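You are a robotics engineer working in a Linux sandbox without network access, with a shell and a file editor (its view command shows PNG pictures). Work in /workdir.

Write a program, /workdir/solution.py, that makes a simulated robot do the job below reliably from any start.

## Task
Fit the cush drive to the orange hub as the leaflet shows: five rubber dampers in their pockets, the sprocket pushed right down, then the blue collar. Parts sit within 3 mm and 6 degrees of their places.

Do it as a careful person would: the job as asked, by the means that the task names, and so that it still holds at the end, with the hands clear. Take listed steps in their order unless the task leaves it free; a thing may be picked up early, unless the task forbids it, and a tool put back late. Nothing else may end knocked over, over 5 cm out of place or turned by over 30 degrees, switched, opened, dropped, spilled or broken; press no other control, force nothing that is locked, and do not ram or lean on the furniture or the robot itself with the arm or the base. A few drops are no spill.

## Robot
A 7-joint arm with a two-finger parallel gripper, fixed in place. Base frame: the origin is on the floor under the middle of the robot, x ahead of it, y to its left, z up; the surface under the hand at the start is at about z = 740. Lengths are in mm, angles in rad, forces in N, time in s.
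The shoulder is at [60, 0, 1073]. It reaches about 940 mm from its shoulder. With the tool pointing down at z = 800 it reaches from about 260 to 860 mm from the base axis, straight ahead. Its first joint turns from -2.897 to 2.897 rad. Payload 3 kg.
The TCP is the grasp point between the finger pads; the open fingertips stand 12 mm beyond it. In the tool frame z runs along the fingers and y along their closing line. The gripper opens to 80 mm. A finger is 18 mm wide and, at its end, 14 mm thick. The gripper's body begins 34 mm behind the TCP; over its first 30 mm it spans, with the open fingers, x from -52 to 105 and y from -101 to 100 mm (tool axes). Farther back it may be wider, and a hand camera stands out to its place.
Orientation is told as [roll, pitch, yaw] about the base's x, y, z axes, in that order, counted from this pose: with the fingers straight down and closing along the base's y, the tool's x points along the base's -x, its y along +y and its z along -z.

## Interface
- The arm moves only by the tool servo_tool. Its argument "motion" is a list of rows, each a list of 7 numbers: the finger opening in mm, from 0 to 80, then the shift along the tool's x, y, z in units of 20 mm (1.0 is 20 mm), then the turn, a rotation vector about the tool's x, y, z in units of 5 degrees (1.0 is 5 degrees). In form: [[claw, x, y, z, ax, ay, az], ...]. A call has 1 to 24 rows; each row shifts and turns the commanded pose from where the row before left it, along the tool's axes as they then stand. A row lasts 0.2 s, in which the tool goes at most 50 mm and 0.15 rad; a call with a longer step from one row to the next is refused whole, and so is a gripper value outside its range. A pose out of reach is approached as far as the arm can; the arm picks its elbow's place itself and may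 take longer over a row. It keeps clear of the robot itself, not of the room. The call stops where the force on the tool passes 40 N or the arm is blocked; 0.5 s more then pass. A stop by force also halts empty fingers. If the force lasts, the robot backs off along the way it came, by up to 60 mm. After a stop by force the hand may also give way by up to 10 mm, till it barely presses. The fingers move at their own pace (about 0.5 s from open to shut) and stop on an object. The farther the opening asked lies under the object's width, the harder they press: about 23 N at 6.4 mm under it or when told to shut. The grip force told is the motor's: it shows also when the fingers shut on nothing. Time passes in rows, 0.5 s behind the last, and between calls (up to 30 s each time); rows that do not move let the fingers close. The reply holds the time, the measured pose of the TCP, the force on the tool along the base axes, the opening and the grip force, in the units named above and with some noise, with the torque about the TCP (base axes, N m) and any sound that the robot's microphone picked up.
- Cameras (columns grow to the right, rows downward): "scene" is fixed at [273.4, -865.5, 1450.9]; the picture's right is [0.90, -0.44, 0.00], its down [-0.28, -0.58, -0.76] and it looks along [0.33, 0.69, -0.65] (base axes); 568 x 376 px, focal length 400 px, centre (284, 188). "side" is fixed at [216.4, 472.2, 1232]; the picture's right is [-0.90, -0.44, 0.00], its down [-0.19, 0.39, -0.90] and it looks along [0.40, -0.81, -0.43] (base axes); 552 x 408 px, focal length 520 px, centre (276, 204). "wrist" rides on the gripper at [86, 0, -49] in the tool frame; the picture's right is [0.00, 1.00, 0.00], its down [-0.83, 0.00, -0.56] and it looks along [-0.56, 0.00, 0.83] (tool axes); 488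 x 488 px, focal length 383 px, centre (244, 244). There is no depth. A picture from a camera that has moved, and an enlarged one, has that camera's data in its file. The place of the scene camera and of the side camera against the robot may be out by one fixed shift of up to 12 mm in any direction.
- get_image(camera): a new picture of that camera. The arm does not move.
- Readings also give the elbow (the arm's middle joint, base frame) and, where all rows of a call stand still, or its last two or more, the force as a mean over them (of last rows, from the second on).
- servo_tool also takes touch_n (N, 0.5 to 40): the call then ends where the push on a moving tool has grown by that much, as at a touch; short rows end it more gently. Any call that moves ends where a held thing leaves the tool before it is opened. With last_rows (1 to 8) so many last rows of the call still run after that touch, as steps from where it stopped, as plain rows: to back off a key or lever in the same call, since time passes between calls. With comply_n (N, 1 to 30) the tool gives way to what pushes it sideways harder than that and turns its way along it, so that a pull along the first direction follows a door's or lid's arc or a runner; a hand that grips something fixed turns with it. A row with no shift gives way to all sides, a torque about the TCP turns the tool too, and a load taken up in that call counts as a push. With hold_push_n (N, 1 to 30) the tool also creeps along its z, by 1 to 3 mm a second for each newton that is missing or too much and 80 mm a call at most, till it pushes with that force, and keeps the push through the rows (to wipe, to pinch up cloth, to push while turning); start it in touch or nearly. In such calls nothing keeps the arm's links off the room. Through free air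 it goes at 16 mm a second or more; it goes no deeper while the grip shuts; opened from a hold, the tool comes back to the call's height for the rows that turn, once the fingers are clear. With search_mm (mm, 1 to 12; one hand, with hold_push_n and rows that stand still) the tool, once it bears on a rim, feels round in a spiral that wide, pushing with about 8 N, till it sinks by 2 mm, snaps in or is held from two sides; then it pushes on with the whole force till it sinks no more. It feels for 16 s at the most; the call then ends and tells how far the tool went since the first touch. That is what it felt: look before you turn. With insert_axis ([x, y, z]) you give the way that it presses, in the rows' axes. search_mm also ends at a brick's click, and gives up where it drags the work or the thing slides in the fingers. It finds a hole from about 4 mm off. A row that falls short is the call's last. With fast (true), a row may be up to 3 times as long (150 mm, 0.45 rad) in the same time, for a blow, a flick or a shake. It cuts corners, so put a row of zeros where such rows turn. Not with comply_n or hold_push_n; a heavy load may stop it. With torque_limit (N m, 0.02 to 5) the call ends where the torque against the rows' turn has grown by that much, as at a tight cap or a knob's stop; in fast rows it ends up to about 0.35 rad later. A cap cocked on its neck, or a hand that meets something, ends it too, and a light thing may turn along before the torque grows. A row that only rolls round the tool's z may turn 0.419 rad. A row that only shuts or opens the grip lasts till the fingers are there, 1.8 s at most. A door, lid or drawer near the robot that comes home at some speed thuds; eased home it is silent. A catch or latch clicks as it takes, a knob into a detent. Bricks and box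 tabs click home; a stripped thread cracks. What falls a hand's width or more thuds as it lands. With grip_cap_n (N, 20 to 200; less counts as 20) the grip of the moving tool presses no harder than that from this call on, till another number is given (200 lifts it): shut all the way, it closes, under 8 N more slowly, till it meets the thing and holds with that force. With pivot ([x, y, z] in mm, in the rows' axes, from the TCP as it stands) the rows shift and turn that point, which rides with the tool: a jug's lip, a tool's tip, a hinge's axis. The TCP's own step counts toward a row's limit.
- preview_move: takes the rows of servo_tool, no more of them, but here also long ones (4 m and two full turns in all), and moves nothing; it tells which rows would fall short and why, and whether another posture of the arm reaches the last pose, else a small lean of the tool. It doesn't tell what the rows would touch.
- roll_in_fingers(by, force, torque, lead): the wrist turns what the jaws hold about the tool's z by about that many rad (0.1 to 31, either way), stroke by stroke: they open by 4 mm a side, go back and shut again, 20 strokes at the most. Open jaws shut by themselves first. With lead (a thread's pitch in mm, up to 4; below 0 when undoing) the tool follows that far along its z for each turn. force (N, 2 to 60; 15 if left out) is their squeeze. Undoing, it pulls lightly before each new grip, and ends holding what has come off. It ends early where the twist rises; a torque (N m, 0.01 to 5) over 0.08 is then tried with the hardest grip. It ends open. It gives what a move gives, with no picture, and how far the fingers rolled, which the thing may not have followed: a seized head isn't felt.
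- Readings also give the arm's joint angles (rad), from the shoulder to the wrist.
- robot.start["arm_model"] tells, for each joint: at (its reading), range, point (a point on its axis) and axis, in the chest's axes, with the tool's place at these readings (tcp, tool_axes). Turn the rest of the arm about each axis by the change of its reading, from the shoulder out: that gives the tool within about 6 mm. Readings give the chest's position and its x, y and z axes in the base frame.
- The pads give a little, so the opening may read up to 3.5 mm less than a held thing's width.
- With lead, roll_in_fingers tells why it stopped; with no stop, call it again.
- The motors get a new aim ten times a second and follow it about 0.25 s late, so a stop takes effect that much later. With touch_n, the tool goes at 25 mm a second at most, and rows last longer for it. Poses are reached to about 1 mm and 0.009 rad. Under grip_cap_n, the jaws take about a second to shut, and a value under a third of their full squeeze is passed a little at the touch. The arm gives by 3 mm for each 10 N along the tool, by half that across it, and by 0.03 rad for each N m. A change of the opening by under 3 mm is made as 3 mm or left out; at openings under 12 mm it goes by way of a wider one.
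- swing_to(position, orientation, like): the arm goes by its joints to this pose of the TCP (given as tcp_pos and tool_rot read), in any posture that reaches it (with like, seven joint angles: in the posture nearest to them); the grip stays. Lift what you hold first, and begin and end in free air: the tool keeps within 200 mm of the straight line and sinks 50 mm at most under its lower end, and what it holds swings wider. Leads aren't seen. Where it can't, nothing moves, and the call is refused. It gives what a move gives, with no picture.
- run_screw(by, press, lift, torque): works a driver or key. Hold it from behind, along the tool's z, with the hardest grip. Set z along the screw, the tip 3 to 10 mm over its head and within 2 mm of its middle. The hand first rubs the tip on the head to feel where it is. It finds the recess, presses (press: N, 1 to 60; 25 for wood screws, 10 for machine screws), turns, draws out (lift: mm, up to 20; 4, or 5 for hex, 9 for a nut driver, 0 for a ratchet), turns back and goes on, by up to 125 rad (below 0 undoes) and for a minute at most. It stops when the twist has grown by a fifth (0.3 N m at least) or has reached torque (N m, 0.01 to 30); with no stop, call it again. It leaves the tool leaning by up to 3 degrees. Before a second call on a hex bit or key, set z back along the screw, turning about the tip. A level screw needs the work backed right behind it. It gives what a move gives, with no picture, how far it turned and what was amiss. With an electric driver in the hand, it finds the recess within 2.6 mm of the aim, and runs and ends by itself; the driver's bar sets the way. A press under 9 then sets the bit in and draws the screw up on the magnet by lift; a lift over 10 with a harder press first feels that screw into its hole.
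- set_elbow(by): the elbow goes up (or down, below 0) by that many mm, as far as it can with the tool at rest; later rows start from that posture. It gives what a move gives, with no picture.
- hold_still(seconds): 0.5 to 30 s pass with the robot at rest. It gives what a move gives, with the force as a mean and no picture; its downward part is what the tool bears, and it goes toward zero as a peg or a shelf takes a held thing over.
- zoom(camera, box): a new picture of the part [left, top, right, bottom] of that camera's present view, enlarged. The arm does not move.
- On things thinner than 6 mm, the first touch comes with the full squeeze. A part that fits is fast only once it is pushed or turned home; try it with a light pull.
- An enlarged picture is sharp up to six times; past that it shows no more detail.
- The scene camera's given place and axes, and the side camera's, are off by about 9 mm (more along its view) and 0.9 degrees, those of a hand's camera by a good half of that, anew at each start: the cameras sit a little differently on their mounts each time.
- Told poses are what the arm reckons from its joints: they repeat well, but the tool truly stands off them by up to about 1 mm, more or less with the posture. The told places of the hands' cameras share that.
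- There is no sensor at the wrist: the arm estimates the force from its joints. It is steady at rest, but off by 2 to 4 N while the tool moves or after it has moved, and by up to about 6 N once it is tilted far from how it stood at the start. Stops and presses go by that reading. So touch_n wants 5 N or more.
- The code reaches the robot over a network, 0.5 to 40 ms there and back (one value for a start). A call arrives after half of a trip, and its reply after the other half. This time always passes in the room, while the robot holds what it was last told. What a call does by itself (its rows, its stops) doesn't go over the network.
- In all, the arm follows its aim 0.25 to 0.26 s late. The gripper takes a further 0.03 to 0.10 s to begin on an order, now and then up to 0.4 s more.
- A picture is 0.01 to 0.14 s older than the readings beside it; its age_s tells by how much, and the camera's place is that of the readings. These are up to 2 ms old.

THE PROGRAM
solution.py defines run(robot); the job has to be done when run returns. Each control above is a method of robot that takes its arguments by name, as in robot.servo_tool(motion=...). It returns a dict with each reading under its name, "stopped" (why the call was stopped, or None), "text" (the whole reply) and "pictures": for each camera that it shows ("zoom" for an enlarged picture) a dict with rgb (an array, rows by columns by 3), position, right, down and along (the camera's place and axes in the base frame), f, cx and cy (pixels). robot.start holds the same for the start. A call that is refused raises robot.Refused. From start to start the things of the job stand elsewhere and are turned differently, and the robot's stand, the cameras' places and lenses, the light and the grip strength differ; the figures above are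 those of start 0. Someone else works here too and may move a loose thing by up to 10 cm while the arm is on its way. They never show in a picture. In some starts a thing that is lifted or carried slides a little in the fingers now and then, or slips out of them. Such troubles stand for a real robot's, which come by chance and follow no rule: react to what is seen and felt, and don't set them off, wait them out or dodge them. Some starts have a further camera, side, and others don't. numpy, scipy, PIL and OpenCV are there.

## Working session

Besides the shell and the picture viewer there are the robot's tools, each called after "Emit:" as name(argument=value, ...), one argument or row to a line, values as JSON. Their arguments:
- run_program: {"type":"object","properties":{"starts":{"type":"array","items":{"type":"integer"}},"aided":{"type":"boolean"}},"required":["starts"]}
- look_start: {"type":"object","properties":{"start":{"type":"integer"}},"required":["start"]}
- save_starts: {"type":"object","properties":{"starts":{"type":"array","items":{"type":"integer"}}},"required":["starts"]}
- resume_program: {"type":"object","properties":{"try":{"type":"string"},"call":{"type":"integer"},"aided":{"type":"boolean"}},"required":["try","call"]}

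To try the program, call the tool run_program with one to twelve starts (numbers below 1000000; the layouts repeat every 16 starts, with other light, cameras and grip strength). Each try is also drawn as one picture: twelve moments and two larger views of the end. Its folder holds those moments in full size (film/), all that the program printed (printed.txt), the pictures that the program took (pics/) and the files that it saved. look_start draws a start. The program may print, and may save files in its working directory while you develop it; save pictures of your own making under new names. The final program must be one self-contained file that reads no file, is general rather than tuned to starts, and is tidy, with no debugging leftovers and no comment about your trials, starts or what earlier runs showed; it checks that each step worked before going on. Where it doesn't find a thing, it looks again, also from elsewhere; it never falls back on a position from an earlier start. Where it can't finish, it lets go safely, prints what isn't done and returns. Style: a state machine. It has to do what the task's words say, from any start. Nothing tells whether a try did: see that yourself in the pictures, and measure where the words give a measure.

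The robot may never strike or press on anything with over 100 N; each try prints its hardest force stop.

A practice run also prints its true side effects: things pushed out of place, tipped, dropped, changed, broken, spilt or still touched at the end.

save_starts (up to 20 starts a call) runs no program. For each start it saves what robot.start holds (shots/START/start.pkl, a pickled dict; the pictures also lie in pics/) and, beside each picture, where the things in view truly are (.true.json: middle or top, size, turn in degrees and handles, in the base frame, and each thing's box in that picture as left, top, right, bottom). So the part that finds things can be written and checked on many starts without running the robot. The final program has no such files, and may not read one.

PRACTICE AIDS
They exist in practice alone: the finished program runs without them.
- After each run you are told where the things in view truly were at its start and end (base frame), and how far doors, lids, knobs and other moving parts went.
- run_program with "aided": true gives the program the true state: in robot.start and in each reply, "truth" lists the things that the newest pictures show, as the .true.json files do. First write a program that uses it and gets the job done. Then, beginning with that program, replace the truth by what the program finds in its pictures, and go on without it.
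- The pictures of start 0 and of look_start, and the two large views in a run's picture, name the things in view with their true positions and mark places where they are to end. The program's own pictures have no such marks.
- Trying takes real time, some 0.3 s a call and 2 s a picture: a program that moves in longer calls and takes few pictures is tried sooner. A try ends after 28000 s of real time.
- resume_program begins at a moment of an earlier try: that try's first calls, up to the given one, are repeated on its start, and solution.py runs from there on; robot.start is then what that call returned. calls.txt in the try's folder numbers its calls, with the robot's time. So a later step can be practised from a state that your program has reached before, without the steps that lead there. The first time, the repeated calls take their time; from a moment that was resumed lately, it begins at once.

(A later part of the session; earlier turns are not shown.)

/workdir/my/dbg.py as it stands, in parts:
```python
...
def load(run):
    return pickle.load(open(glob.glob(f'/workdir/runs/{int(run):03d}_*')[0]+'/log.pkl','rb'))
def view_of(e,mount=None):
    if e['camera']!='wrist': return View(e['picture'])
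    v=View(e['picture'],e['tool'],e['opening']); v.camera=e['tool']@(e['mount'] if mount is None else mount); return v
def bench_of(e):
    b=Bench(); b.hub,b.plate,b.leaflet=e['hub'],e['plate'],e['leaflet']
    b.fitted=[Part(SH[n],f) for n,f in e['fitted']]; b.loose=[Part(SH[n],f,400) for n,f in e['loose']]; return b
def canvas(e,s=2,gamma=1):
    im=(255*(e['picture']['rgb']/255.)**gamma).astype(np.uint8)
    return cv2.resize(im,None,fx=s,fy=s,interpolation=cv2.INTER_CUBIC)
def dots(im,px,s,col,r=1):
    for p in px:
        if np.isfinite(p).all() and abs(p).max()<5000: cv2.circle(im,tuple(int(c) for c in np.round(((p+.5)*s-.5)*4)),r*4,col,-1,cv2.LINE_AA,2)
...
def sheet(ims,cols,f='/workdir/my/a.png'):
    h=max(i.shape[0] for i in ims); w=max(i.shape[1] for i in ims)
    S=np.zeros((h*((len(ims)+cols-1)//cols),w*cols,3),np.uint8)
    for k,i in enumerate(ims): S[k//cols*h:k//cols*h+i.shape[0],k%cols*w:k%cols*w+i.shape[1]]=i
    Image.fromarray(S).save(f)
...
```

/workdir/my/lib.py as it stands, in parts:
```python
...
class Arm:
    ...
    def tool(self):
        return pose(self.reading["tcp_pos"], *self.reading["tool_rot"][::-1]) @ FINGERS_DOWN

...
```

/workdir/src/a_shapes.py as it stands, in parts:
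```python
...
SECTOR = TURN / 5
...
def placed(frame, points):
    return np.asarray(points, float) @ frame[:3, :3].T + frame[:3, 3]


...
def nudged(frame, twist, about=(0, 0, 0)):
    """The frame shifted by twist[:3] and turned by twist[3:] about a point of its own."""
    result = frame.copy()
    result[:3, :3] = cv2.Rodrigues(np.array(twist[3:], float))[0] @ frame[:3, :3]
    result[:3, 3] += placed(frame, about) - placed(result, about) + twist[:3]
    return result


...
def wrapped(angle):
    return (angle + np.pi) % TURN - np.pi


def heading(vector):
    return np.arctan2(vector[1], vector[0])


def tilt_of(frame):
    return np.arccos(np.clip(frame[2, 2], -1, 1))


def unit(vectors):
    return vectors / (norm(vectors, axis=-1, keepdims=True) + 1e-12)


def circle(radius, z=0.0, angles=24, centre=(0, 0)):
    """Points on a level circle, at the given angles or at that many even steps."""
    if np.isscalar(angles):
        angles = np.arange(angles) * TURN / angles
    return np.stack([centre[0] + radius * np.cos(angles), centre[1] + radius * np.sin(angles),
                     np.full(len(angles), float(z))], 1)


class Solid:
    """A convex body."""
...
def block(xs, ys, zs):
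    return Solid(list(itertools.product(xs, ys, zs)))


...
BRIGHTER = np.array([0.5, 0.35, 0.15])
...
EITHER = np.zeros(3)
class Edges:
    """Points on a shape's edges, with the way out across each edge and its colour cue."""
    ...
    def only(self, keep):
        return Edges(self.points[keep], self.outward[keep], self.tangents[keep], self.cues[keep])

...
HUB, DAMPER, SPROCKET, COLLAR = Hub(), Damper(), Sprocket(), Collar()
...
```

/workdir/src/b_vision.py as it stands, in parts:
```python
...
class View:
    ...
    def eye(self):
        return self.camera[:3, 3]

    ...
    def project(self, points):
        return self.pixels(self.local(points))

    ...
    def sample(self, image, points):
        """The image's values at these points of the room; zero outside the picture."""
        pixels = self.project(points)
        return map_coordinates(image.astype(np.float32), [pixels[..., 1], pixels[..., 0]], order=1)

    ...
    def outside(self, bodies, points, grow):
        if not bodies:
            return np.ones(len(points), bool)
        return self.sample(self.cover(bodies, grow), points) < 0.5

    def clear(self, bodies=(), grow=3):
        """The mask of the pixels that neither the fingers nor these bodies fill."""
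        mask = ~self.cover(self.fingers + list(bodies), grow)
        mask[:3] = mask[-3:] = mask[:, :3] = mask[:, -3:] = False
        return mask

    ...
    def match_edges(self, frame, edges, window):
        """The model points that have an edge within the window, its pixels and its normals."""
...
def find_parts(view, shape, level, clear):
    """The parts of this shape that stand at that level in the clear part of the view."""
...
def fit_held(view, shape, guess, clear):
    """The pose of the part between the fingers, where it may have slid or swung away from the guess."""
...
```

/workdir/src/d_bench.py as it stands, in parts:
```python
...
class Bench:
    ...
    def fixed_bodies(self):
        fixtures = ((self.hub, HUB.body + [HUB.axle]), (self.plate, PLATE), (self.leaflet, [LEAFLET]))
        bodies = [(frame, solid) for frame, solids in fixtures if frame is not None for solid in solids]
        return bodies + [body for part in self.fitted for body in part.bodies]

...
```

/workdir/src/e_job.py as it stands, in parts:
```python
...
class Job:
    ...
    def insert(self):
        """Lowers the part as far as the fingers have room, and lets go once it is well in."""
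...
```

View /workdir/my/a.png

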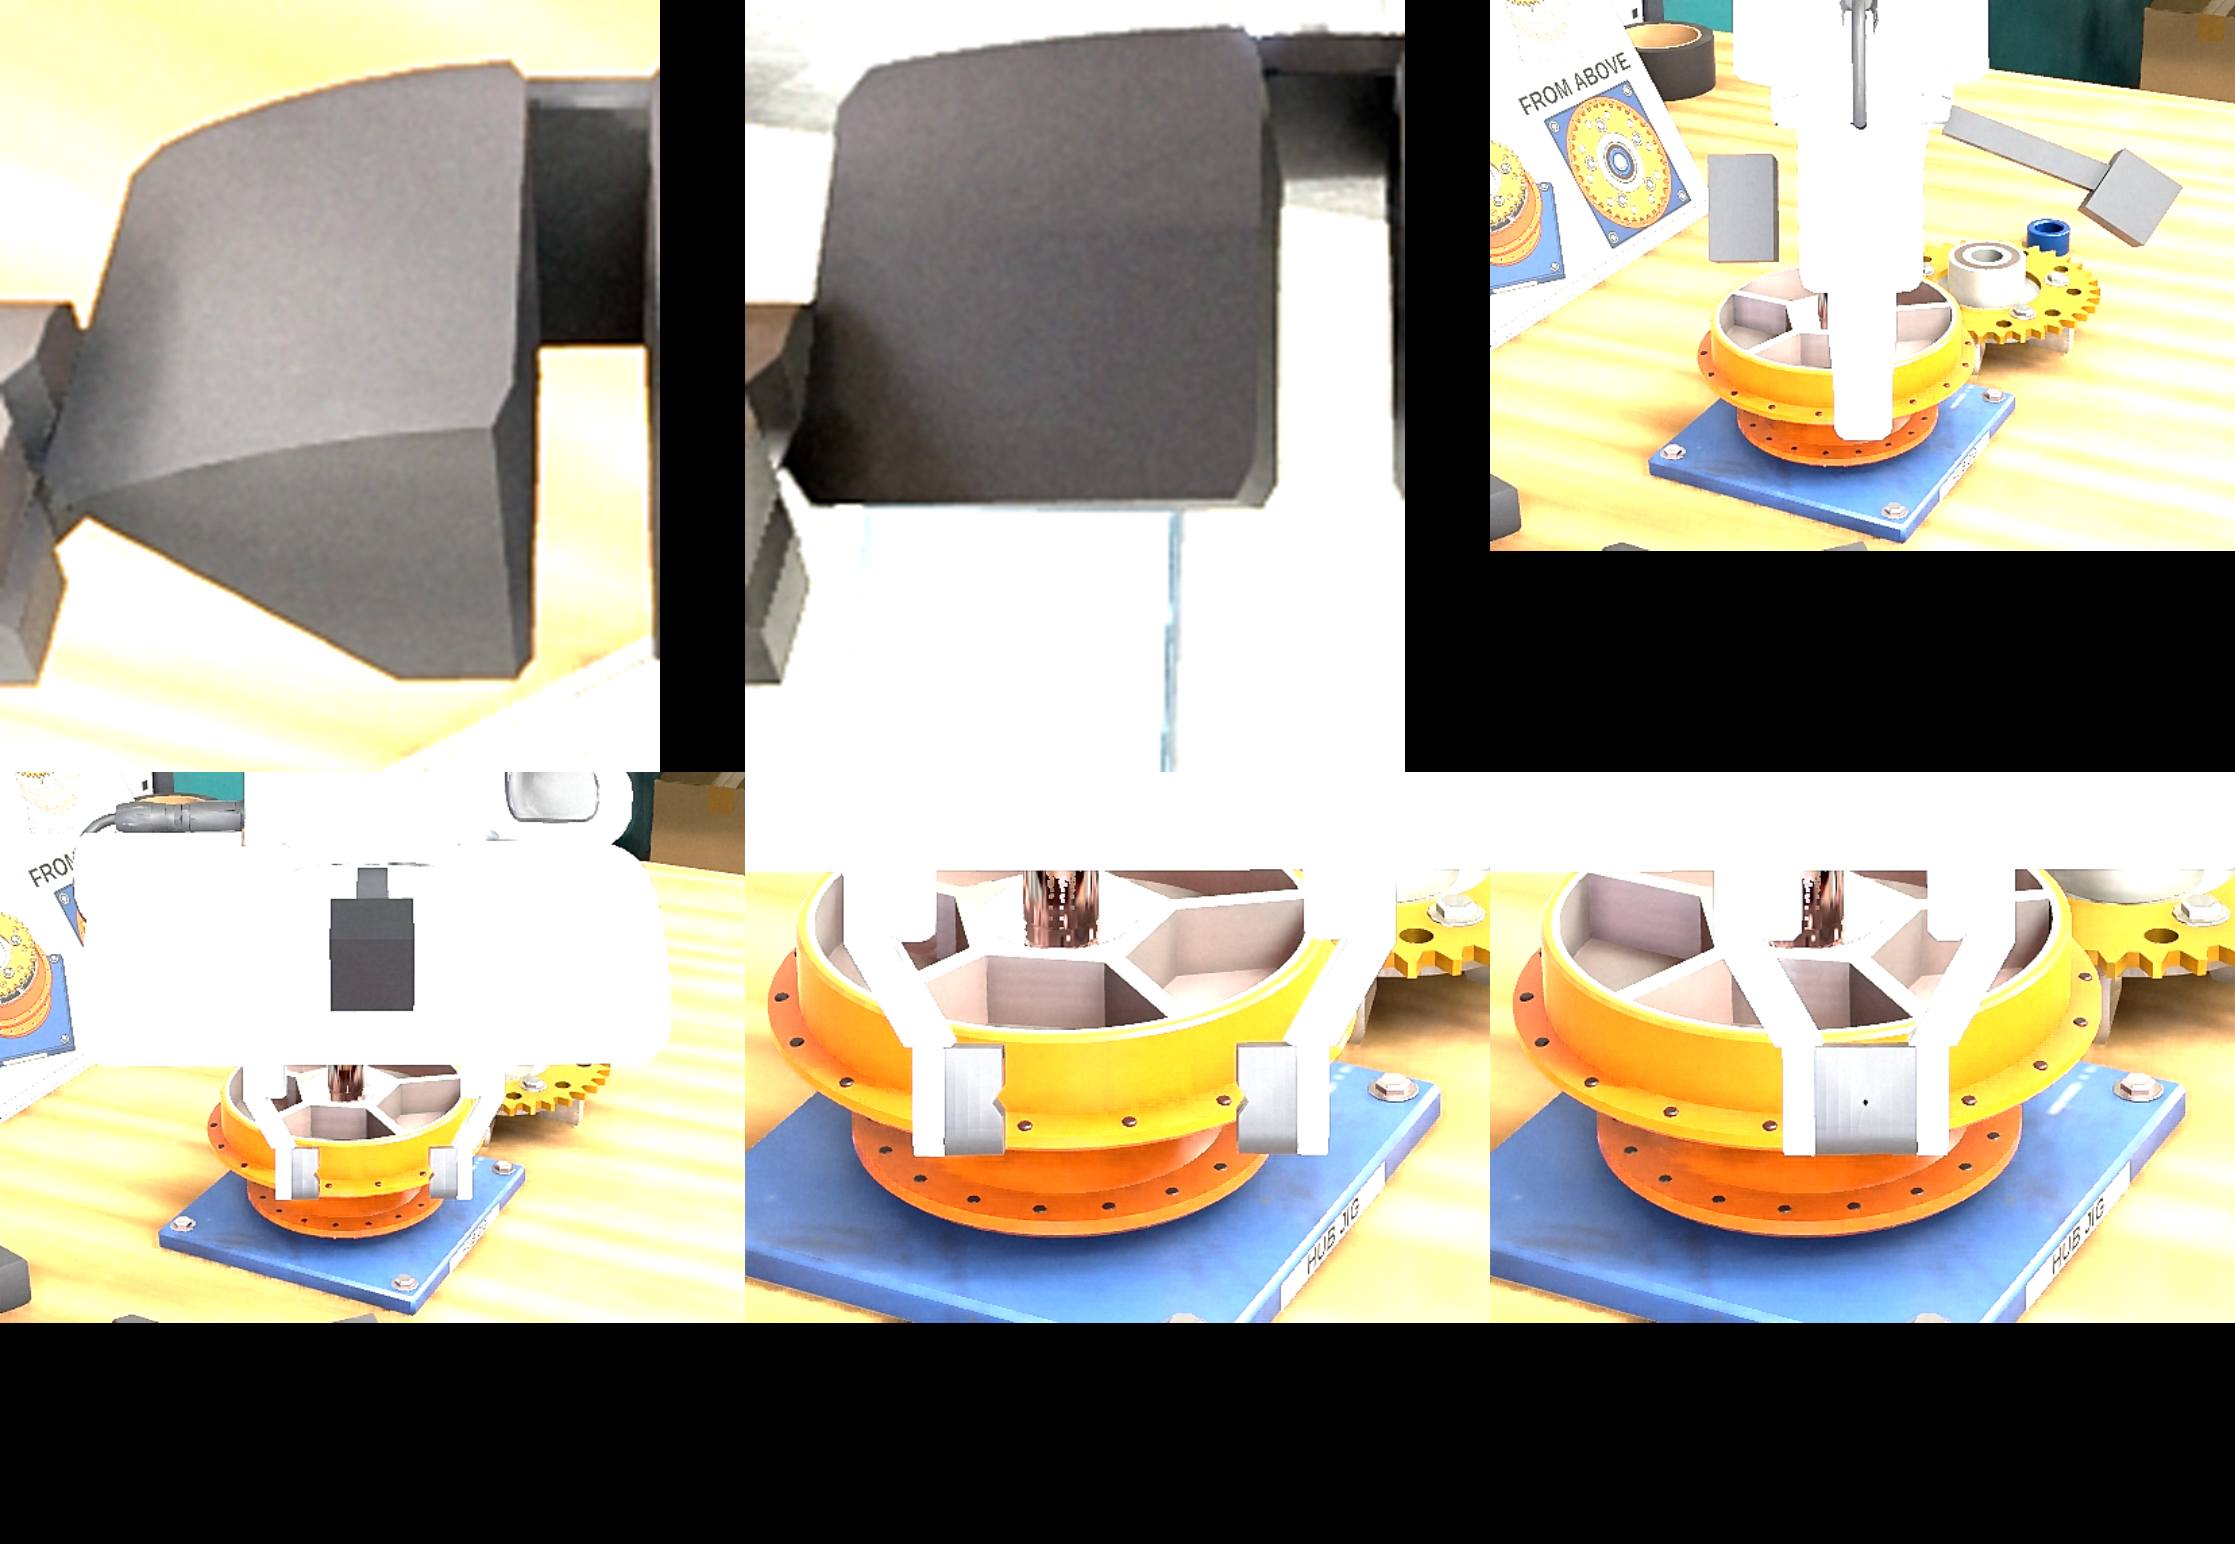

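```bash
cd /workdir; cat > my/fit_damper.py <<'E'
import sys; sys.path.insert(0,'/workdir/my')
from dbg import *
from scipy.optimize import least_squares
from scipy.sparse import lil_matrix
names='inner outer rib slot  bi bo br bs  ti to tr ts  hb ht H bias squash'.split()
P0=np.array([27,64.9,3.54,4.52, 1.2,1.2,1.2,1.2, 1.2,1.2,1.2,1.2, 2.5,2.5,28, 0,0.])
NA=7
def section(z,inner,outer,rib,slot):
    half=SECTOR/2
    arc=np.linspace(half-np.arcsin(rib/outer),np.arcsin(slot/outer),NA)
    flat=[(inner,slot,z),(inner,(inner*np.sin(half)-rib)/np.cos(half),z)]
    return np.vstack([flat,circle(outer,z,arc)])-(46,0,0)
def corners(P,held=False):
    b=P[:4]; sg=np.array([1,-1,1,1])
    lobe=np.vstack([section(0,*(b+sg*P[4:8])),section(P[12],*b),section(P[14]-P[13],*b),section(P[14],*(b+sg*P[8:12]))])
    c=np.vstack([lobe,lobe*(1,-1,1)])
    if held: c=c*(1,1-P[16]/70,1)
    return c
N=NA+2; M=4*N
def segments(v,fr,P):
    C=corners(P); eye=placed(inv(fr),v.eye); out=[]
    sol=[Solid(C[:M]),Solid(C[M:])]; web=block((-17,17),(-5.8,5.8),(0,3))
    for l in (0,1):
        c=C[l*M:(l+1)*M]; px=v.project(placed(fr,c)); order=cv2.convexHull(px.astype(np.float32),returnPoints=False)[:,0]
        segs=[(a,b,1) for a,b in zip(order,np.roll(order,-1))]
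        sil={frozenset(s[:2]) for s in segs}
        pl=sol[l].planes
        cr=[(3*N+k,3*N+(k+1)%N) for k in range(N)]+[(r*N+k,(r+1)*N+k) for k in (0,1,2,N-1) for r in range(3)]
        for a,b in cr:
            if frozenset((a,b)) in sil: continue
            m=(c[a]+c[b])/2; adj=pl[abs(pl[:,:3]@m+pl[:,3])<0.03]
            if len(adj)>=2 and (adj[:,:3]@unit(eye-m)).min()>0.07: segs.append((a,b,0))
        for a,b,s in segs:
            n=max(1,int(norm(px[a]-px[b])/5))
            if norm(px[a]-px[b])<4: continue
            for t in (np.arange(n)+.5)/n: out.append((l*M+a,l*M+b,t,s,l))
    S=np.array(out); a,b=S[:,0].astype(int),S[:,1].astype(int)
    pts=C[a]+S[:,2:3]*(C[b]-C[a]); tan=unit(C[b]-C[a]); o=unit(np.cross(tan,pts-eye))
    cen=np.array([C[:M].mean(0),C[M:].mean(0)])[S[:,4].astype(int)]; o*=np.sign(((pts-cen)*o).sum(1))[:,None]
    W=placed(fr,pts); keep=np.ones(len(S),bool)
    for l in (0,1):
        m=S[:,4]==l; behind=(eye[1]*(1 if l==0 else -1)<-4.5)
        o2=v.outside([(fr,sol[1-l])],W,2); ow=v.outside([(fr,web)],W,2)
        keep&=~m|np.where(S[:,3]==1,o2&ow,o2|(not behind))
    cues=np.where(S[:,3:4]==1,BRIGHTER,EITHER)
    return S[keep],Edges(pts,o,tan,cues).only(keep)
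def match(v,fr,P,clear,w):
    S,E=segments(v,fr,P); ok=v.sample(clear,placed(fr,E.points))>.5; S=S[ok]; E=E.only(ok)
    pts,px,nr=v.match_edges(fr,E,w); idx=[np.argmin(norm(E.points-p,axis=1)) for p in pts]
    return S[idx],px,nr
data=[]
for run in sys.argv[1:]:
    L=load(run); last=None
    for e in L:
        if e['camera']!='wrist' or len(e['fitted'])>=5: continue
        v=view_of(e); b=bench_of(e)
        if e['state']=='approach':
            ps=[p for p in find_parts(v,DAMPER,b.level,v.clear(b.fixed_bodies())) if p.seen_from<230]
            for p in ps: data.append([v,p.frame,False,v.clear(b.fixed_bodies()+[x for q in b.loose if norm(q.middle-p.middle)>20 for x in q.bodies]),e])
        if e['state'] in('grasp','carry') and (e['state'],last)!=('carry','carry'):
            f=fit_held(v,DAMPER,v.tool@e['hold'],v.clear()); data.append([v,f.frame,True,v.clear([x for q in b.loose+b.fitted for x in q.bodies],1),e])
        last=e['state']
print(len(data),[d[2] for d in data].count(True))
P=P0.copy()
for it,w in enumerate((4,3,2,2)):
    ms=[match(d[0],d[1],P,d[3],w) for d in data]
    def res(x):
        Q=x[:len(P)]; r=[]
        for k,(d,(S,px,nr)) in enumerate(zip(data,ms)):
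            t=x[len(P)+6*k:len(P)+6*k+6]; fr=nudged(d[1],t,DAMPER.middle); C=corners(Q,d[2]); a,b=S[:,0].astype(int),S[:,1].astype(int)
            r.append(((d[0].project(placed(fr,C[a]+S[:,2:3]*(C[b]-C[a])))-px)*nr).sum(1)+Q[15]*S[:,3])
            if not d[2]: r.append(np.array([(fr[2,3]-(d[4]['hub'][2,3]-84))/.3*.5,fr[2,0]/.002*.5,fr[2,1]/.002*.5]))
        r.append((Q-P0)/np.r_[.1,[2]*15,2]*.3)
        return np.concatenate(r)
    o=least_squares(res,np.r_[P,np.zeros(6*len(data))],loss='soft_l1',f_scale=.3,x_scale=np.r_[np.ones(len(P)),np.tile([1,1,1,.02,.02,.02],len(data))],max_nfev=15)
    P=o.x[:len(P)]
    for k,d in enumerate(data): d[1]=nudged(d[1],o.x[len(P)+6*k:len(P)+6*k+6],DAMPER.middle)
    print(dict(zip(names,P.round(2).tolist())),'med %.3f'%np.median(abs(o.fun)))
ims=[]
for d,(S,px,nr) in zip(data,ms):
    e=d[4]; p=placed(d[1],DAMPER.middle); t=min([t for t in e['truth'] if 'damper' in t['name']],key=lambda t:norm(t['centre']-p))
    print(e['n'],e['state'],'err in part axes',d[1][:3,:3].T@(p-t['centre']),'yaw %.1f'%np.degrees(wrapped(heading(d[1][:3,0])-np.radians(t['yaw']))),'tilt %.1f'%np.degrees(tilt_of(d[1])),t['tilt'])
    if len(ims)<6 and e['state']!='carry':
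        im=canvas(e,3,.55); dots(im,px,3,(0,255,0)); c=d[0].project(p); y=int(min(c[1],400))*3; ims.append(im[max(0,y-260):y+260,270:1200])
sheet(ims,2)
E
python3 my/fit_damper.py 9
```

```text
15 10
{'inner': 27.08, 'outer': 64.5, 'rib': 3.1, 'slot': 4.38, 'bi': 1.2, 'bo': 0.92, 'br': 1.99, 'bs': 2.05, 'ti': 0.18, 'to': 1.42, 'tr': 1.03, 'ts': 1.25, 'hb': 2.82, 'ht': 1.89, 'H': 27.6, 'bias': -0.42, 'squash': 2.47} med 0.108
{'inner': 26.97, 'outer': 64.56, 'rib': 3.2, 'slot': 4.4, 'bi': 1.2, 'bo': 1.14, 'br': 2.1, 'bs': 2.22, 'ti': 0.34, 'to': 1.48, 'tr': 1.05, 'ts': 1.23, 'hb': 2.53, 'ht': 1.85, 'H': 27.72, 'bias': -0.35, 'squash': 2.14} med 0.108
{'inner': 27.01, 'outer': 64.86, 'rib': 3.39, 'slot': 4.4, 'bi': 1.2, 'bo': 1.06, 'br': -0.1, 'bs': 1.38, 'ti': 0.64, 'to': 1.42, 'tr': 1.05, 'ts': 1.25, 'hb': 2.98, 'ht': 1.92, 'H': 27.73, 'bias': -0.39, 'squash': 2.18} med 0.109
{'inner': 27.0, 'outer': 64.68, 'rib': 3.34, 'slot': 4.39, 'bi': 1.2, 'bo': 1.26, 'br': 1.16, 'bs': 2.69, 'ti': 0.33, 'to': 1.57, 'tr': 0.93, 'ts': 1.25, 'hb': 1.12, 'ht': 1.81, 'H': 27.76, 'bias': -0.37, 'squash': 2.02} med 0.108
20 approach err in part axes [1.35 0.82 0.63] yaw -0.2 tilt 0.1 0
26 grasp err in part axes [ 1.24 -0.07  1.15] yaw -0.2 tilt 0.4 0
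28 carry err in part axes [1.38 0.86 0.46] yaw -0.4 tilt 3.1 3
42 approach err in part axes [ 0.65 -0.72  1.21] yaw -0.1 tilt 0.1 0
48 grasp err in part axes [ 1.17 -0.03  1.26] yaw -0.2 tilt 0.1 0
51 carry err in part axes [0.85 0.39 1.35] yaw 0.1 tilt 1.2 1
83 approach err in part axes [1.35 0.06 0.75] yaw 0.3 tilt 0.0 0
89 grasp err in part axes [1.2  0.54 0.28] yaw 0.4 tilt 0.4 0
92 carry err in part axes [0.44 0.05 0.51] yaw 0.0 tilt 5.7 6
108 approach err in part axes [ 0.72 -0.55  1.06] yaw -0.1 tilt 0.0 0
114 grasp err in part axes [ 0.41 -0.75  0.31] yaw -0.1 tilt 0.2 0
116 carry err in part axes [1.14 0.02 1.38] yaw -0.2 tilt 1.4 1
130 approach err in part axes [0.3  0.1  0.77] yaw -0.4 tilt 0.1 0
136 grasp err in part axes [ 1.39  0.46 -0.1 ] yaw 1.0 tilt 0.2 0
139 carry err in part axes [ 1.57 -0.89  1.1 ] yaw -1.4 tilt 0.9 1
```

View /workdir/my/a.png

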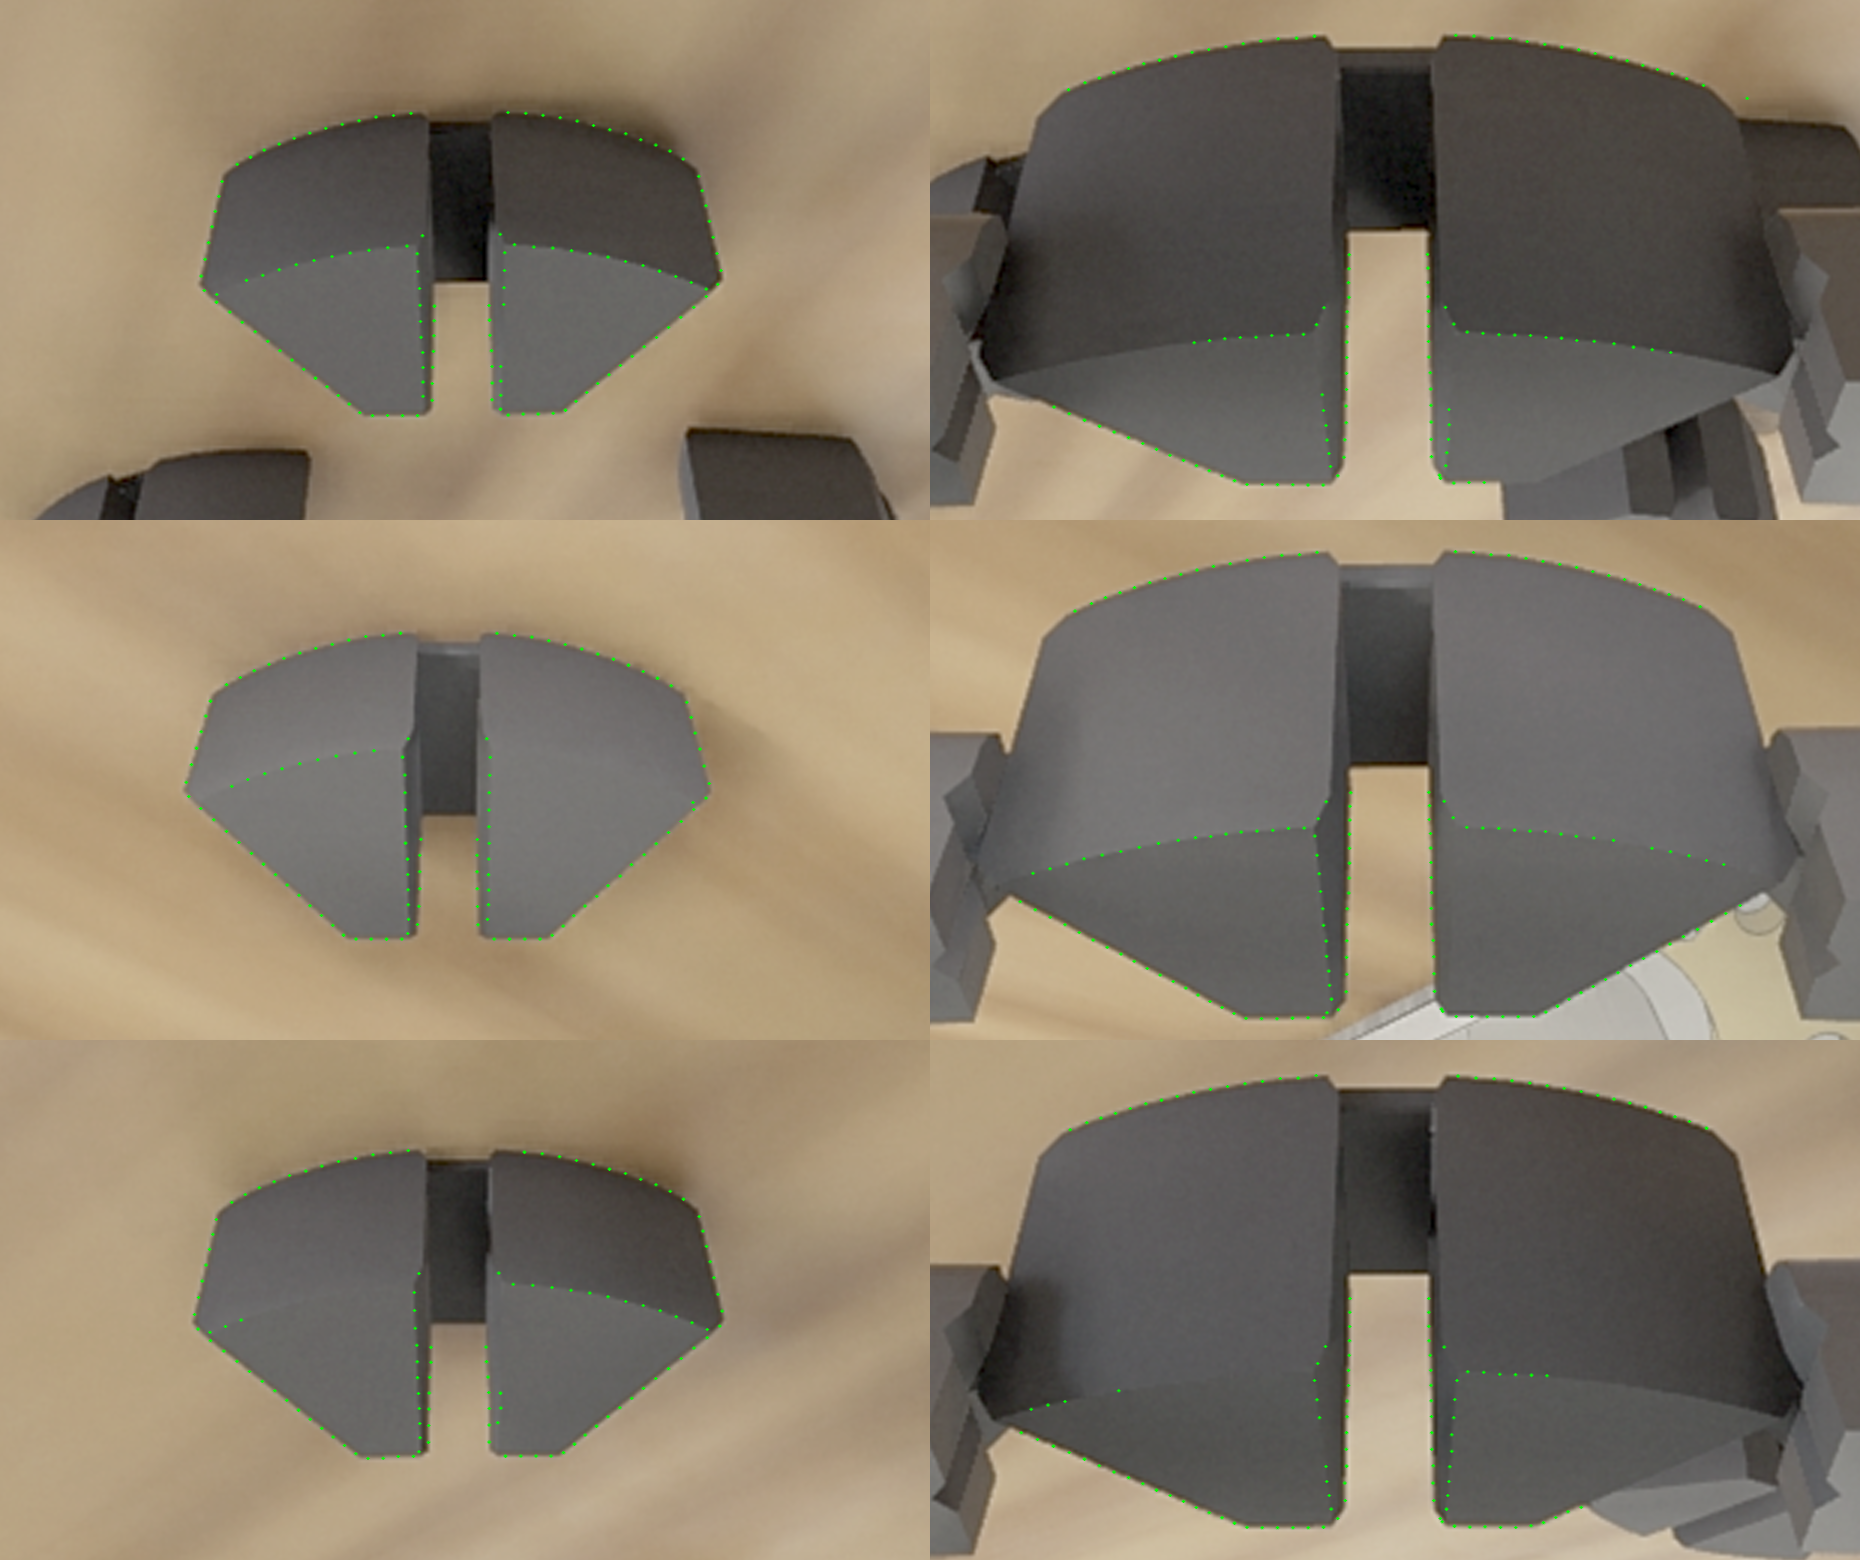

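```bash
cd /workdir; python3 - <<'E'
s=open('my/fit_damper.py').read()
s=s.replace("bias squash'","bias squash sx sz'").replace("28, 0,0.])","28, 0,2.,0,0])")
s=s.replace("c=c*(1,1-P[16]/70,1)","c=(c-(0,0,14))*(1+P[17]/38,1-P[16]/70,1+P[18]/28)+(0,0,14)")
s=s.replace("def segments(v,fr,P):\n    C=corners(P)","def segments(v,fr,P,held):\n    C=corners(P,held)")
s=s.replace("def match(v,fr,P,clear,w):\n    S,E=segments(v,fr,P)","def match(v,fr,P,clear,w,held):\n    S,E=segments(v,fr,P,held)")
s=s.replace("match(d[0],d[1],P,d[3],w)","match(d[0],d[1],P,d[3],w,d[2])").replace("np.r_[.1,[2]*15,2]*.3","np.r_[.1,[.5]*14,2,2,1,1]*.3").replace("(4,3,2,2)","(6,4,3,2,2)")
open('my/fit_damper.py','w').write(s)
E
python3 my/fit_damper.py 9
```

```text
15 10
{'inner': 28.35, 'outer': 64.09, 'rib': 2.26, 'slot': 3.88, 'bi': 1.2, 'bo': 0.83, 'br': 2.27, 'bs': 1.66, 'ti': -2.04, 'to': 1.3, 'tr': 1.34, 'ts': 1.18, 'hb': 2.48, 'ht': 2.14, 'H': 28.33, 'bias': -1.57, 'squash': 0.81, 'sx': -0.91, 'sz': 0.83} med 0.208
{'inner': 27.06, 'outer': 63.7, 'rib': 1.53, 'slot': 3.92, 'bi': 1.2, 'bo': 0.12, 'br': 3.05, 'bs': 1.33, 'ti': -0.13, 'to': 0.43, 'tr': 2.46, 'ts': 0.81, 'hb': 2.06, 'ht': 2.98, 'H': 28.61, 'bias': -1.67, 'squash': 1.15, 'sx': -0.94, 'sz': 0.46} med 0.219
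{'inner': 27.01, 'outer': 64.22, 'rib': 1.64, 'slot': 3.77, 'bi': 1.2, 'bo': 0.11, 'br': 3.11, 'bs': 1.31, 'ti': 0.37, 'to': 0.28, 'tr': 2.58, 'ts': 0.86, 'hb': 2.27, 'ht': 3.33, 'H': 29.06, 'bias': -2.22, 'squash': 1.0, 'sx': -0.98, 'sz': 0.4} med 0.227
{'inner': 26.67, 'outer': 63.92, 'rib': 1.11, 'slot': 3.62, 'bi': 1.2, 'bo': -0.12, 'br': 3.49, 'bs': 0.94, 'ti': 0.57, 'to': -0.18, 'tr': 2.9, 'ts': 1.02, 'hb': 2.23, 'ht': 3.48, 'H': 29.29, 'bias': -2.27, 'squash': 0.8, 'sx': -1.33, 'sz': 0.44} med 0.202
{'inner': 25.95, 'outer': 63.57, 'rib': 0.99, 'slot': 3.4, 'bi': 1.2, 'bo': -0.58, 'br': 3.56, 'bs': 1.26, 'ti': 0.73, 'to': 0.62, 'tr': 2.16, 'ts': 1.24, 'hb': 3.18, 'ht': 2.61, 'H': 30.21, 'bias': -2.25, 'squash': -0.6, 'sx': -3.18, 'sz': 0.07} med 0.220
20 approach err in part axes [3.42 1.25 0.16] yaw 1.1 tilt 0.3 0
26 grasp err in part axes [-1.7   0.71 -2.21] yaw 1.2 tilt 3.1 0
28 carry err in part axes [-0.66  1.61 -2.41] yaw 0.6 tilt 0.5 3
42 approach err in part axes [ 2.69 -0.21  1.07] yaw 1.5 tilt 0.1 0
48 grasp err in part axes [-0.56  0.71 -1.69] yaw 1.2 tilt 3.4 0
51 carry err in part axes [-0.91  1.08 -1.68] yaw 1.5 tilt 2.0 1
83 approach err in part axes [3.96 0.59 0.83] yaw 1.6 tilt 0.3 0
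89 grasp err in part axes [-1.16  1.26 -2.84] yaw 2.0 tilt 3.4 0
92 carry err in part axes [-0.66  0.77 -2.01] yaw 1.3 tilt 3.0 6
108 approach err in part axes [ 2.86 -0.06  0.99] yaw 1.4 tilt 0.4 0
114 grasp err in part axes [-0.96  0.03 -2.34] yaw 1.1 tilt 3.7 0
116 carry err in part axes [-0.5  -0.65 -1.44] yaw -1.4 tilt 2.2 1
130 approach err in part axes [ 1.67  0.36 -0.83] yaw 0.5 tilt 0.8 0
136 grasp err in part axes [-3.15  0.02 -2.23] yaw -0.5 tilt 0.6 0
139 carry err in part axes [-2.91  0.17 -1.16] yaw 3.3 tilt 0.5 1
```

View /workdir/my/a.png

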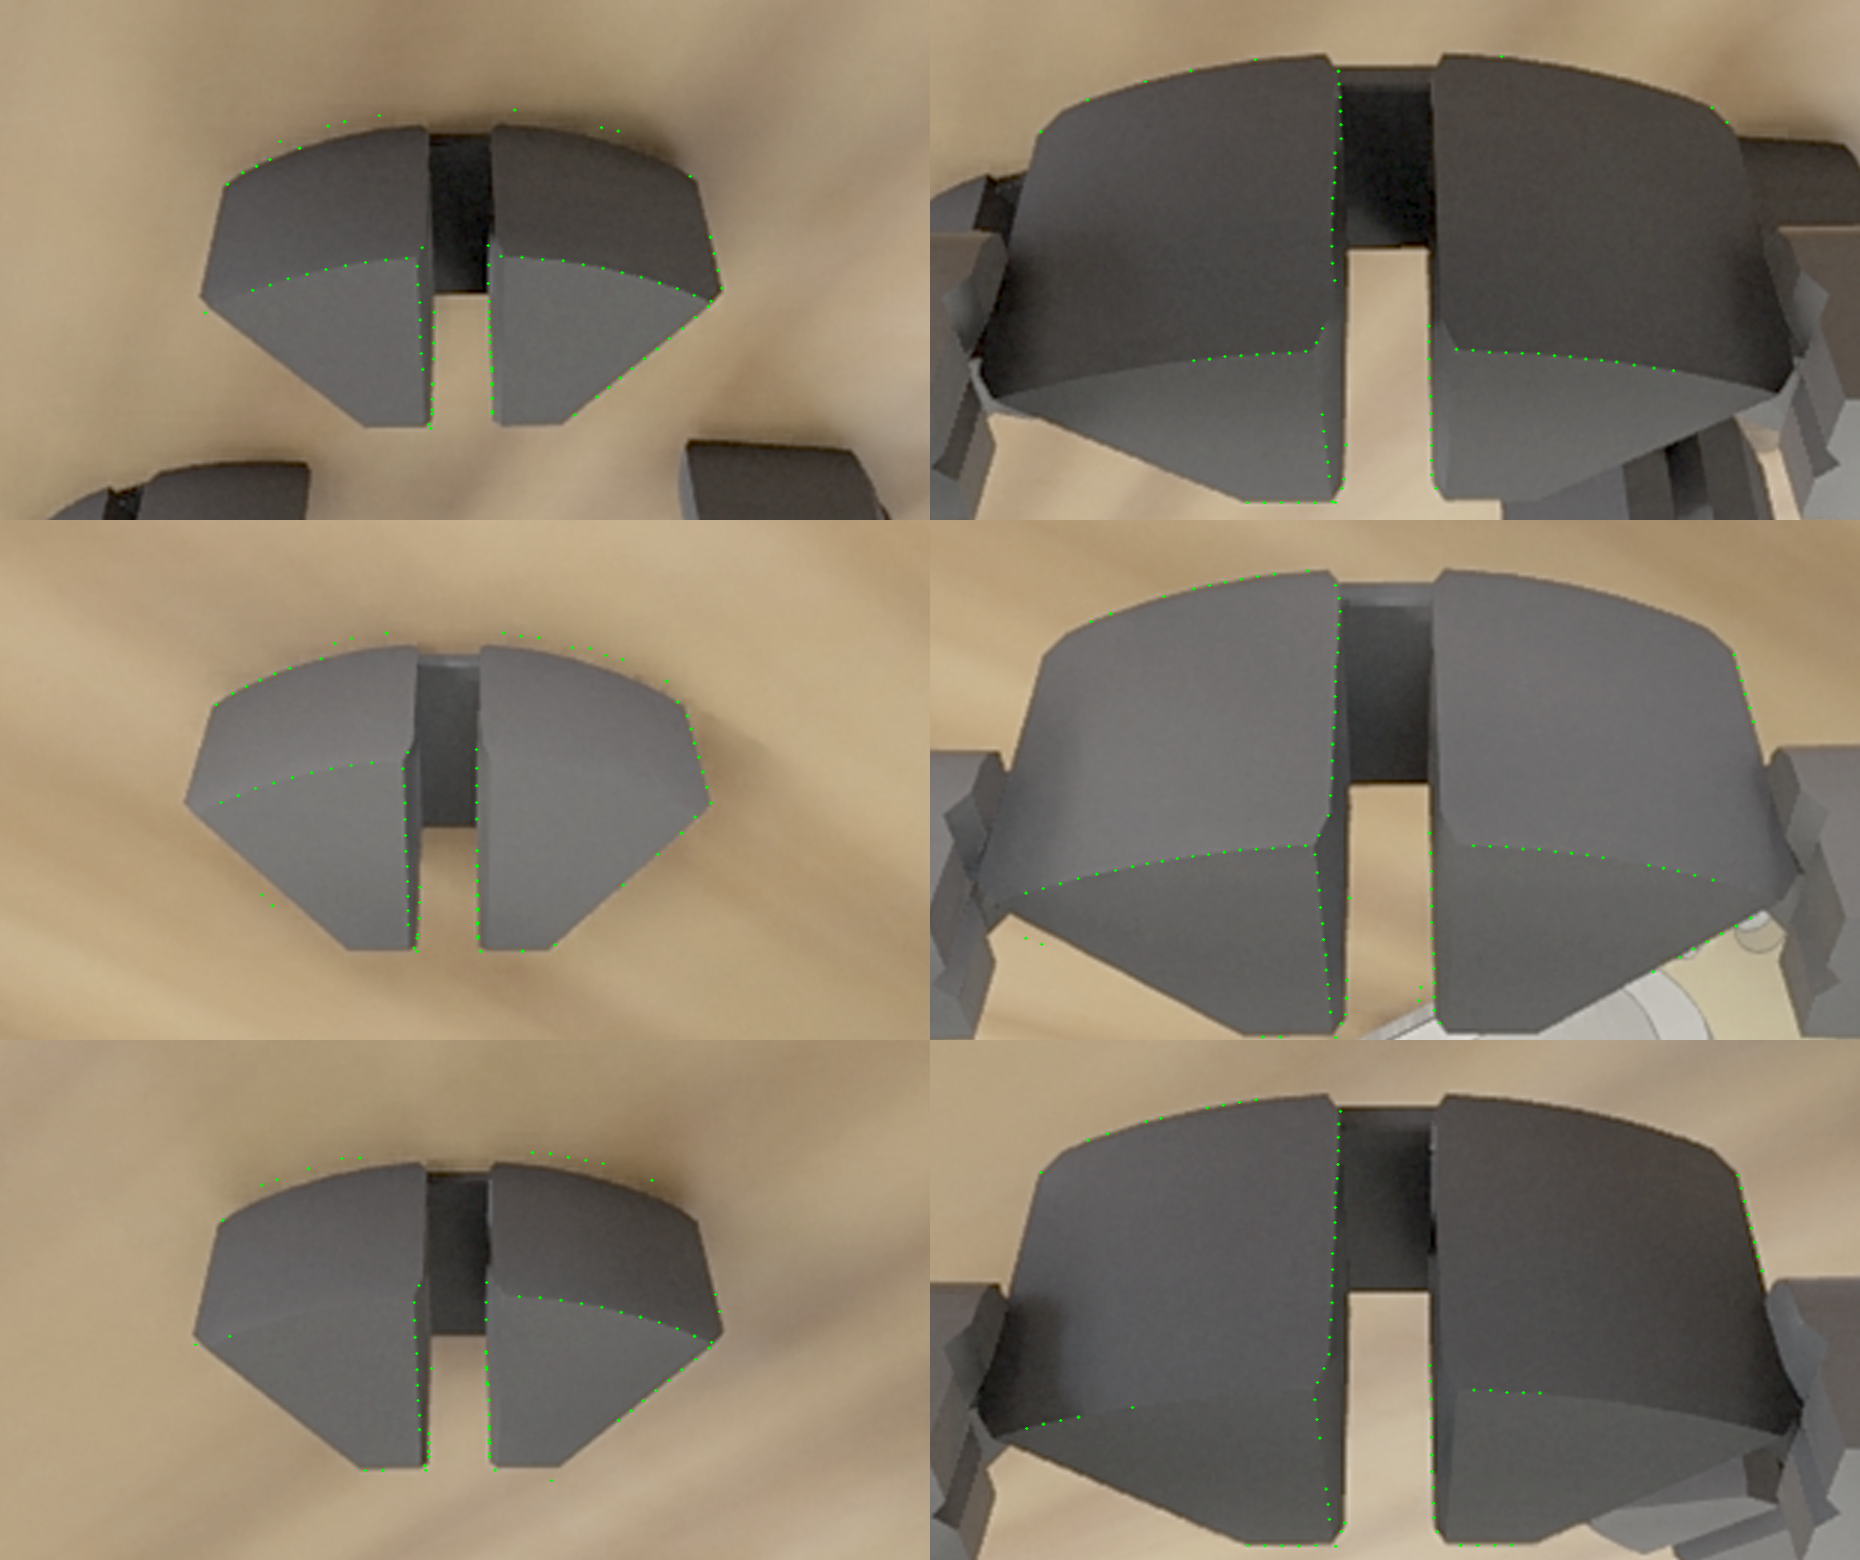

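```bash
cd /workdir; python3 - <<'E'
s=open('my/fit_damper.py').read()
s=s.replace("np.r_[.1,[.5]*14,2,2,1,1]*.3","np.r_[.02,.03,.05,.1,[.15]*10,.03,.03,2,1,1]*.3").replace("(6,4,3,2,2)","(6,4,2,1.5,1.5)")
s=s.replace("ok=v.sample(clear,placed(fr,E.points))>.5;","ok=(v.sample(clear,placed(fr,E.points))>.5)&((S[:,3]==1)|(w<3));")
open('my/fit_damper.py','w').write(s)
E
python3 my/fit_damper.py 9
```

```text
15 10
{'inner': 27.01, 'outer': 64.89, 'rib': 3.41, 'slot': 4.45, 'bi': 1.2, 'bo': 1.05, 'br': 1.35, 'bs': 1.22, 'ti': 1.07, 'to': 1.17, 'tr': 1.24, 'ts': 1.06, 'hb': 2.86, 'ht': 2.18, 'H': 27.97, 'bias': -0.29, 'squash': 1.95, 'sx': -0.15, 'sz': 0.17} med 0.089
{'inner': 27.01, 'outer': 64.89, 'rib': 3.45, 'slot': 4.48, 'bi': 1.2, 'bo': 1.1, 'br': 1.43, 'bs': 1.21, 'ti': 1.13, 'to': 1.17, 'tr': 1.25, 'ts': 1.11, 'hb': 2.99, 'ht': 2.2, 'H': 27.97, 'bias': -0.2, 'squash': 1.98, 'sx': -0.13, 'sz': 0.17} med 0.098
{'inner': 27.01, 'outer': 64.9, 'rib': 3.47, 'slot': 4.45, 'bi': 1.2, 'bo': 1.09, 'br': 1.45, 'bs': 1.22, 'ti': 1.1, 'to': 1.16, 'tr': 1.24, 'ts': 1.19, 'hb': 3.01, 'ht': 2.05, 'H': 27.98, 'bias': -0.29, 'squash': 2.09, 'sx': -0.03, 'sz': 0.1} med 0.097
{'inner': 27.01, 'outer': 64.89, 'rib': 3.51, 'slot': 4.49, 'bi': 1.2, 'bo': 1.13, 'br': 1.39, 'bs': 1.21, 'ti': 1.21, 'to': 1.12, 'tr': 1.27, 'ts': 1.16, 'hb': 3.03, 'ht': 2.06, 'H': 27.98, 'bias': -0.18, 'squash': 2.07, 'sx': -0.06, 'sz': 0.13} med 0.097
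{'inner': 27.01, 'outer': 64.89, 'rib': 3.53, 'slot': 4.52, 'bi': 1.2, 'bo': 1.16, 'br': 1.34, 'bs': 1.21, 'ti': 1.23, 'to': 1.11, 'tr': 1.27, 'ts': 1.13, 'hb': 3.06, 'ht': 2.03, 'H': 27.99, 'bias': -0.12, 'squash': 2.03, 'sx': -0.12, 'sz': 0.17} med 0.089
20 approach err in part axes [0.78 0.82 0.5 ] yaw -0.3 tilt 0.0 0
26 grasp err in part axes [ 0.12 -0.05  0.69] yaw -0.2 tilt 0.5 0
28 carry err in part axes [0.28 0.87 0.04] yaw -0.4 tilt 2.9 3
42 approach err in part axes [ 0.14 -0.71  1.14] yaw -0.1 tilt 0.0 0
48 grasp err in part axes [ 0.33 -0.03  0.91] yaw -0.2 tilt 0.2 0
51 carry err in part axes [-0.05  0.4   0.95] yaw 0.1 tilt 1.1 1
83 approach err in part axes [0.78 0.06 0.6 ] yaw 0.3 tilt 0.0 0
89 grasp err in part axes [ 0.15  0.55 -0.15] yaw 0.3 tilt 0.5 0
92 carry err in part axes [-0.49  0.05  0.13] yaw 0.0 tilt 5.6 6
108 approach err in part axes [ 0.2  -0.54  1.  ] yaw -0.1 tilt 0.0 0
114 grasp err in part axes [-0.44 -0.75 -0.05] yaw -0.2 tilt 0.3 0
116 carry err in part axes [0.15 0.01 0.96] yaw -0.2 tilt 1.1 1
130 approach err in part axes [-0.49  0.1   0.5 ] yaw -0.4 tilt 0.0 0
136 grasp err in part axes [-0.17 -0.03 -0.45] yaw -0.5 tilt 0.2 0
139 carry err in part axes [-1.28 -1.08  0.54] yaw -1.6 tilt 0.2 1
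```

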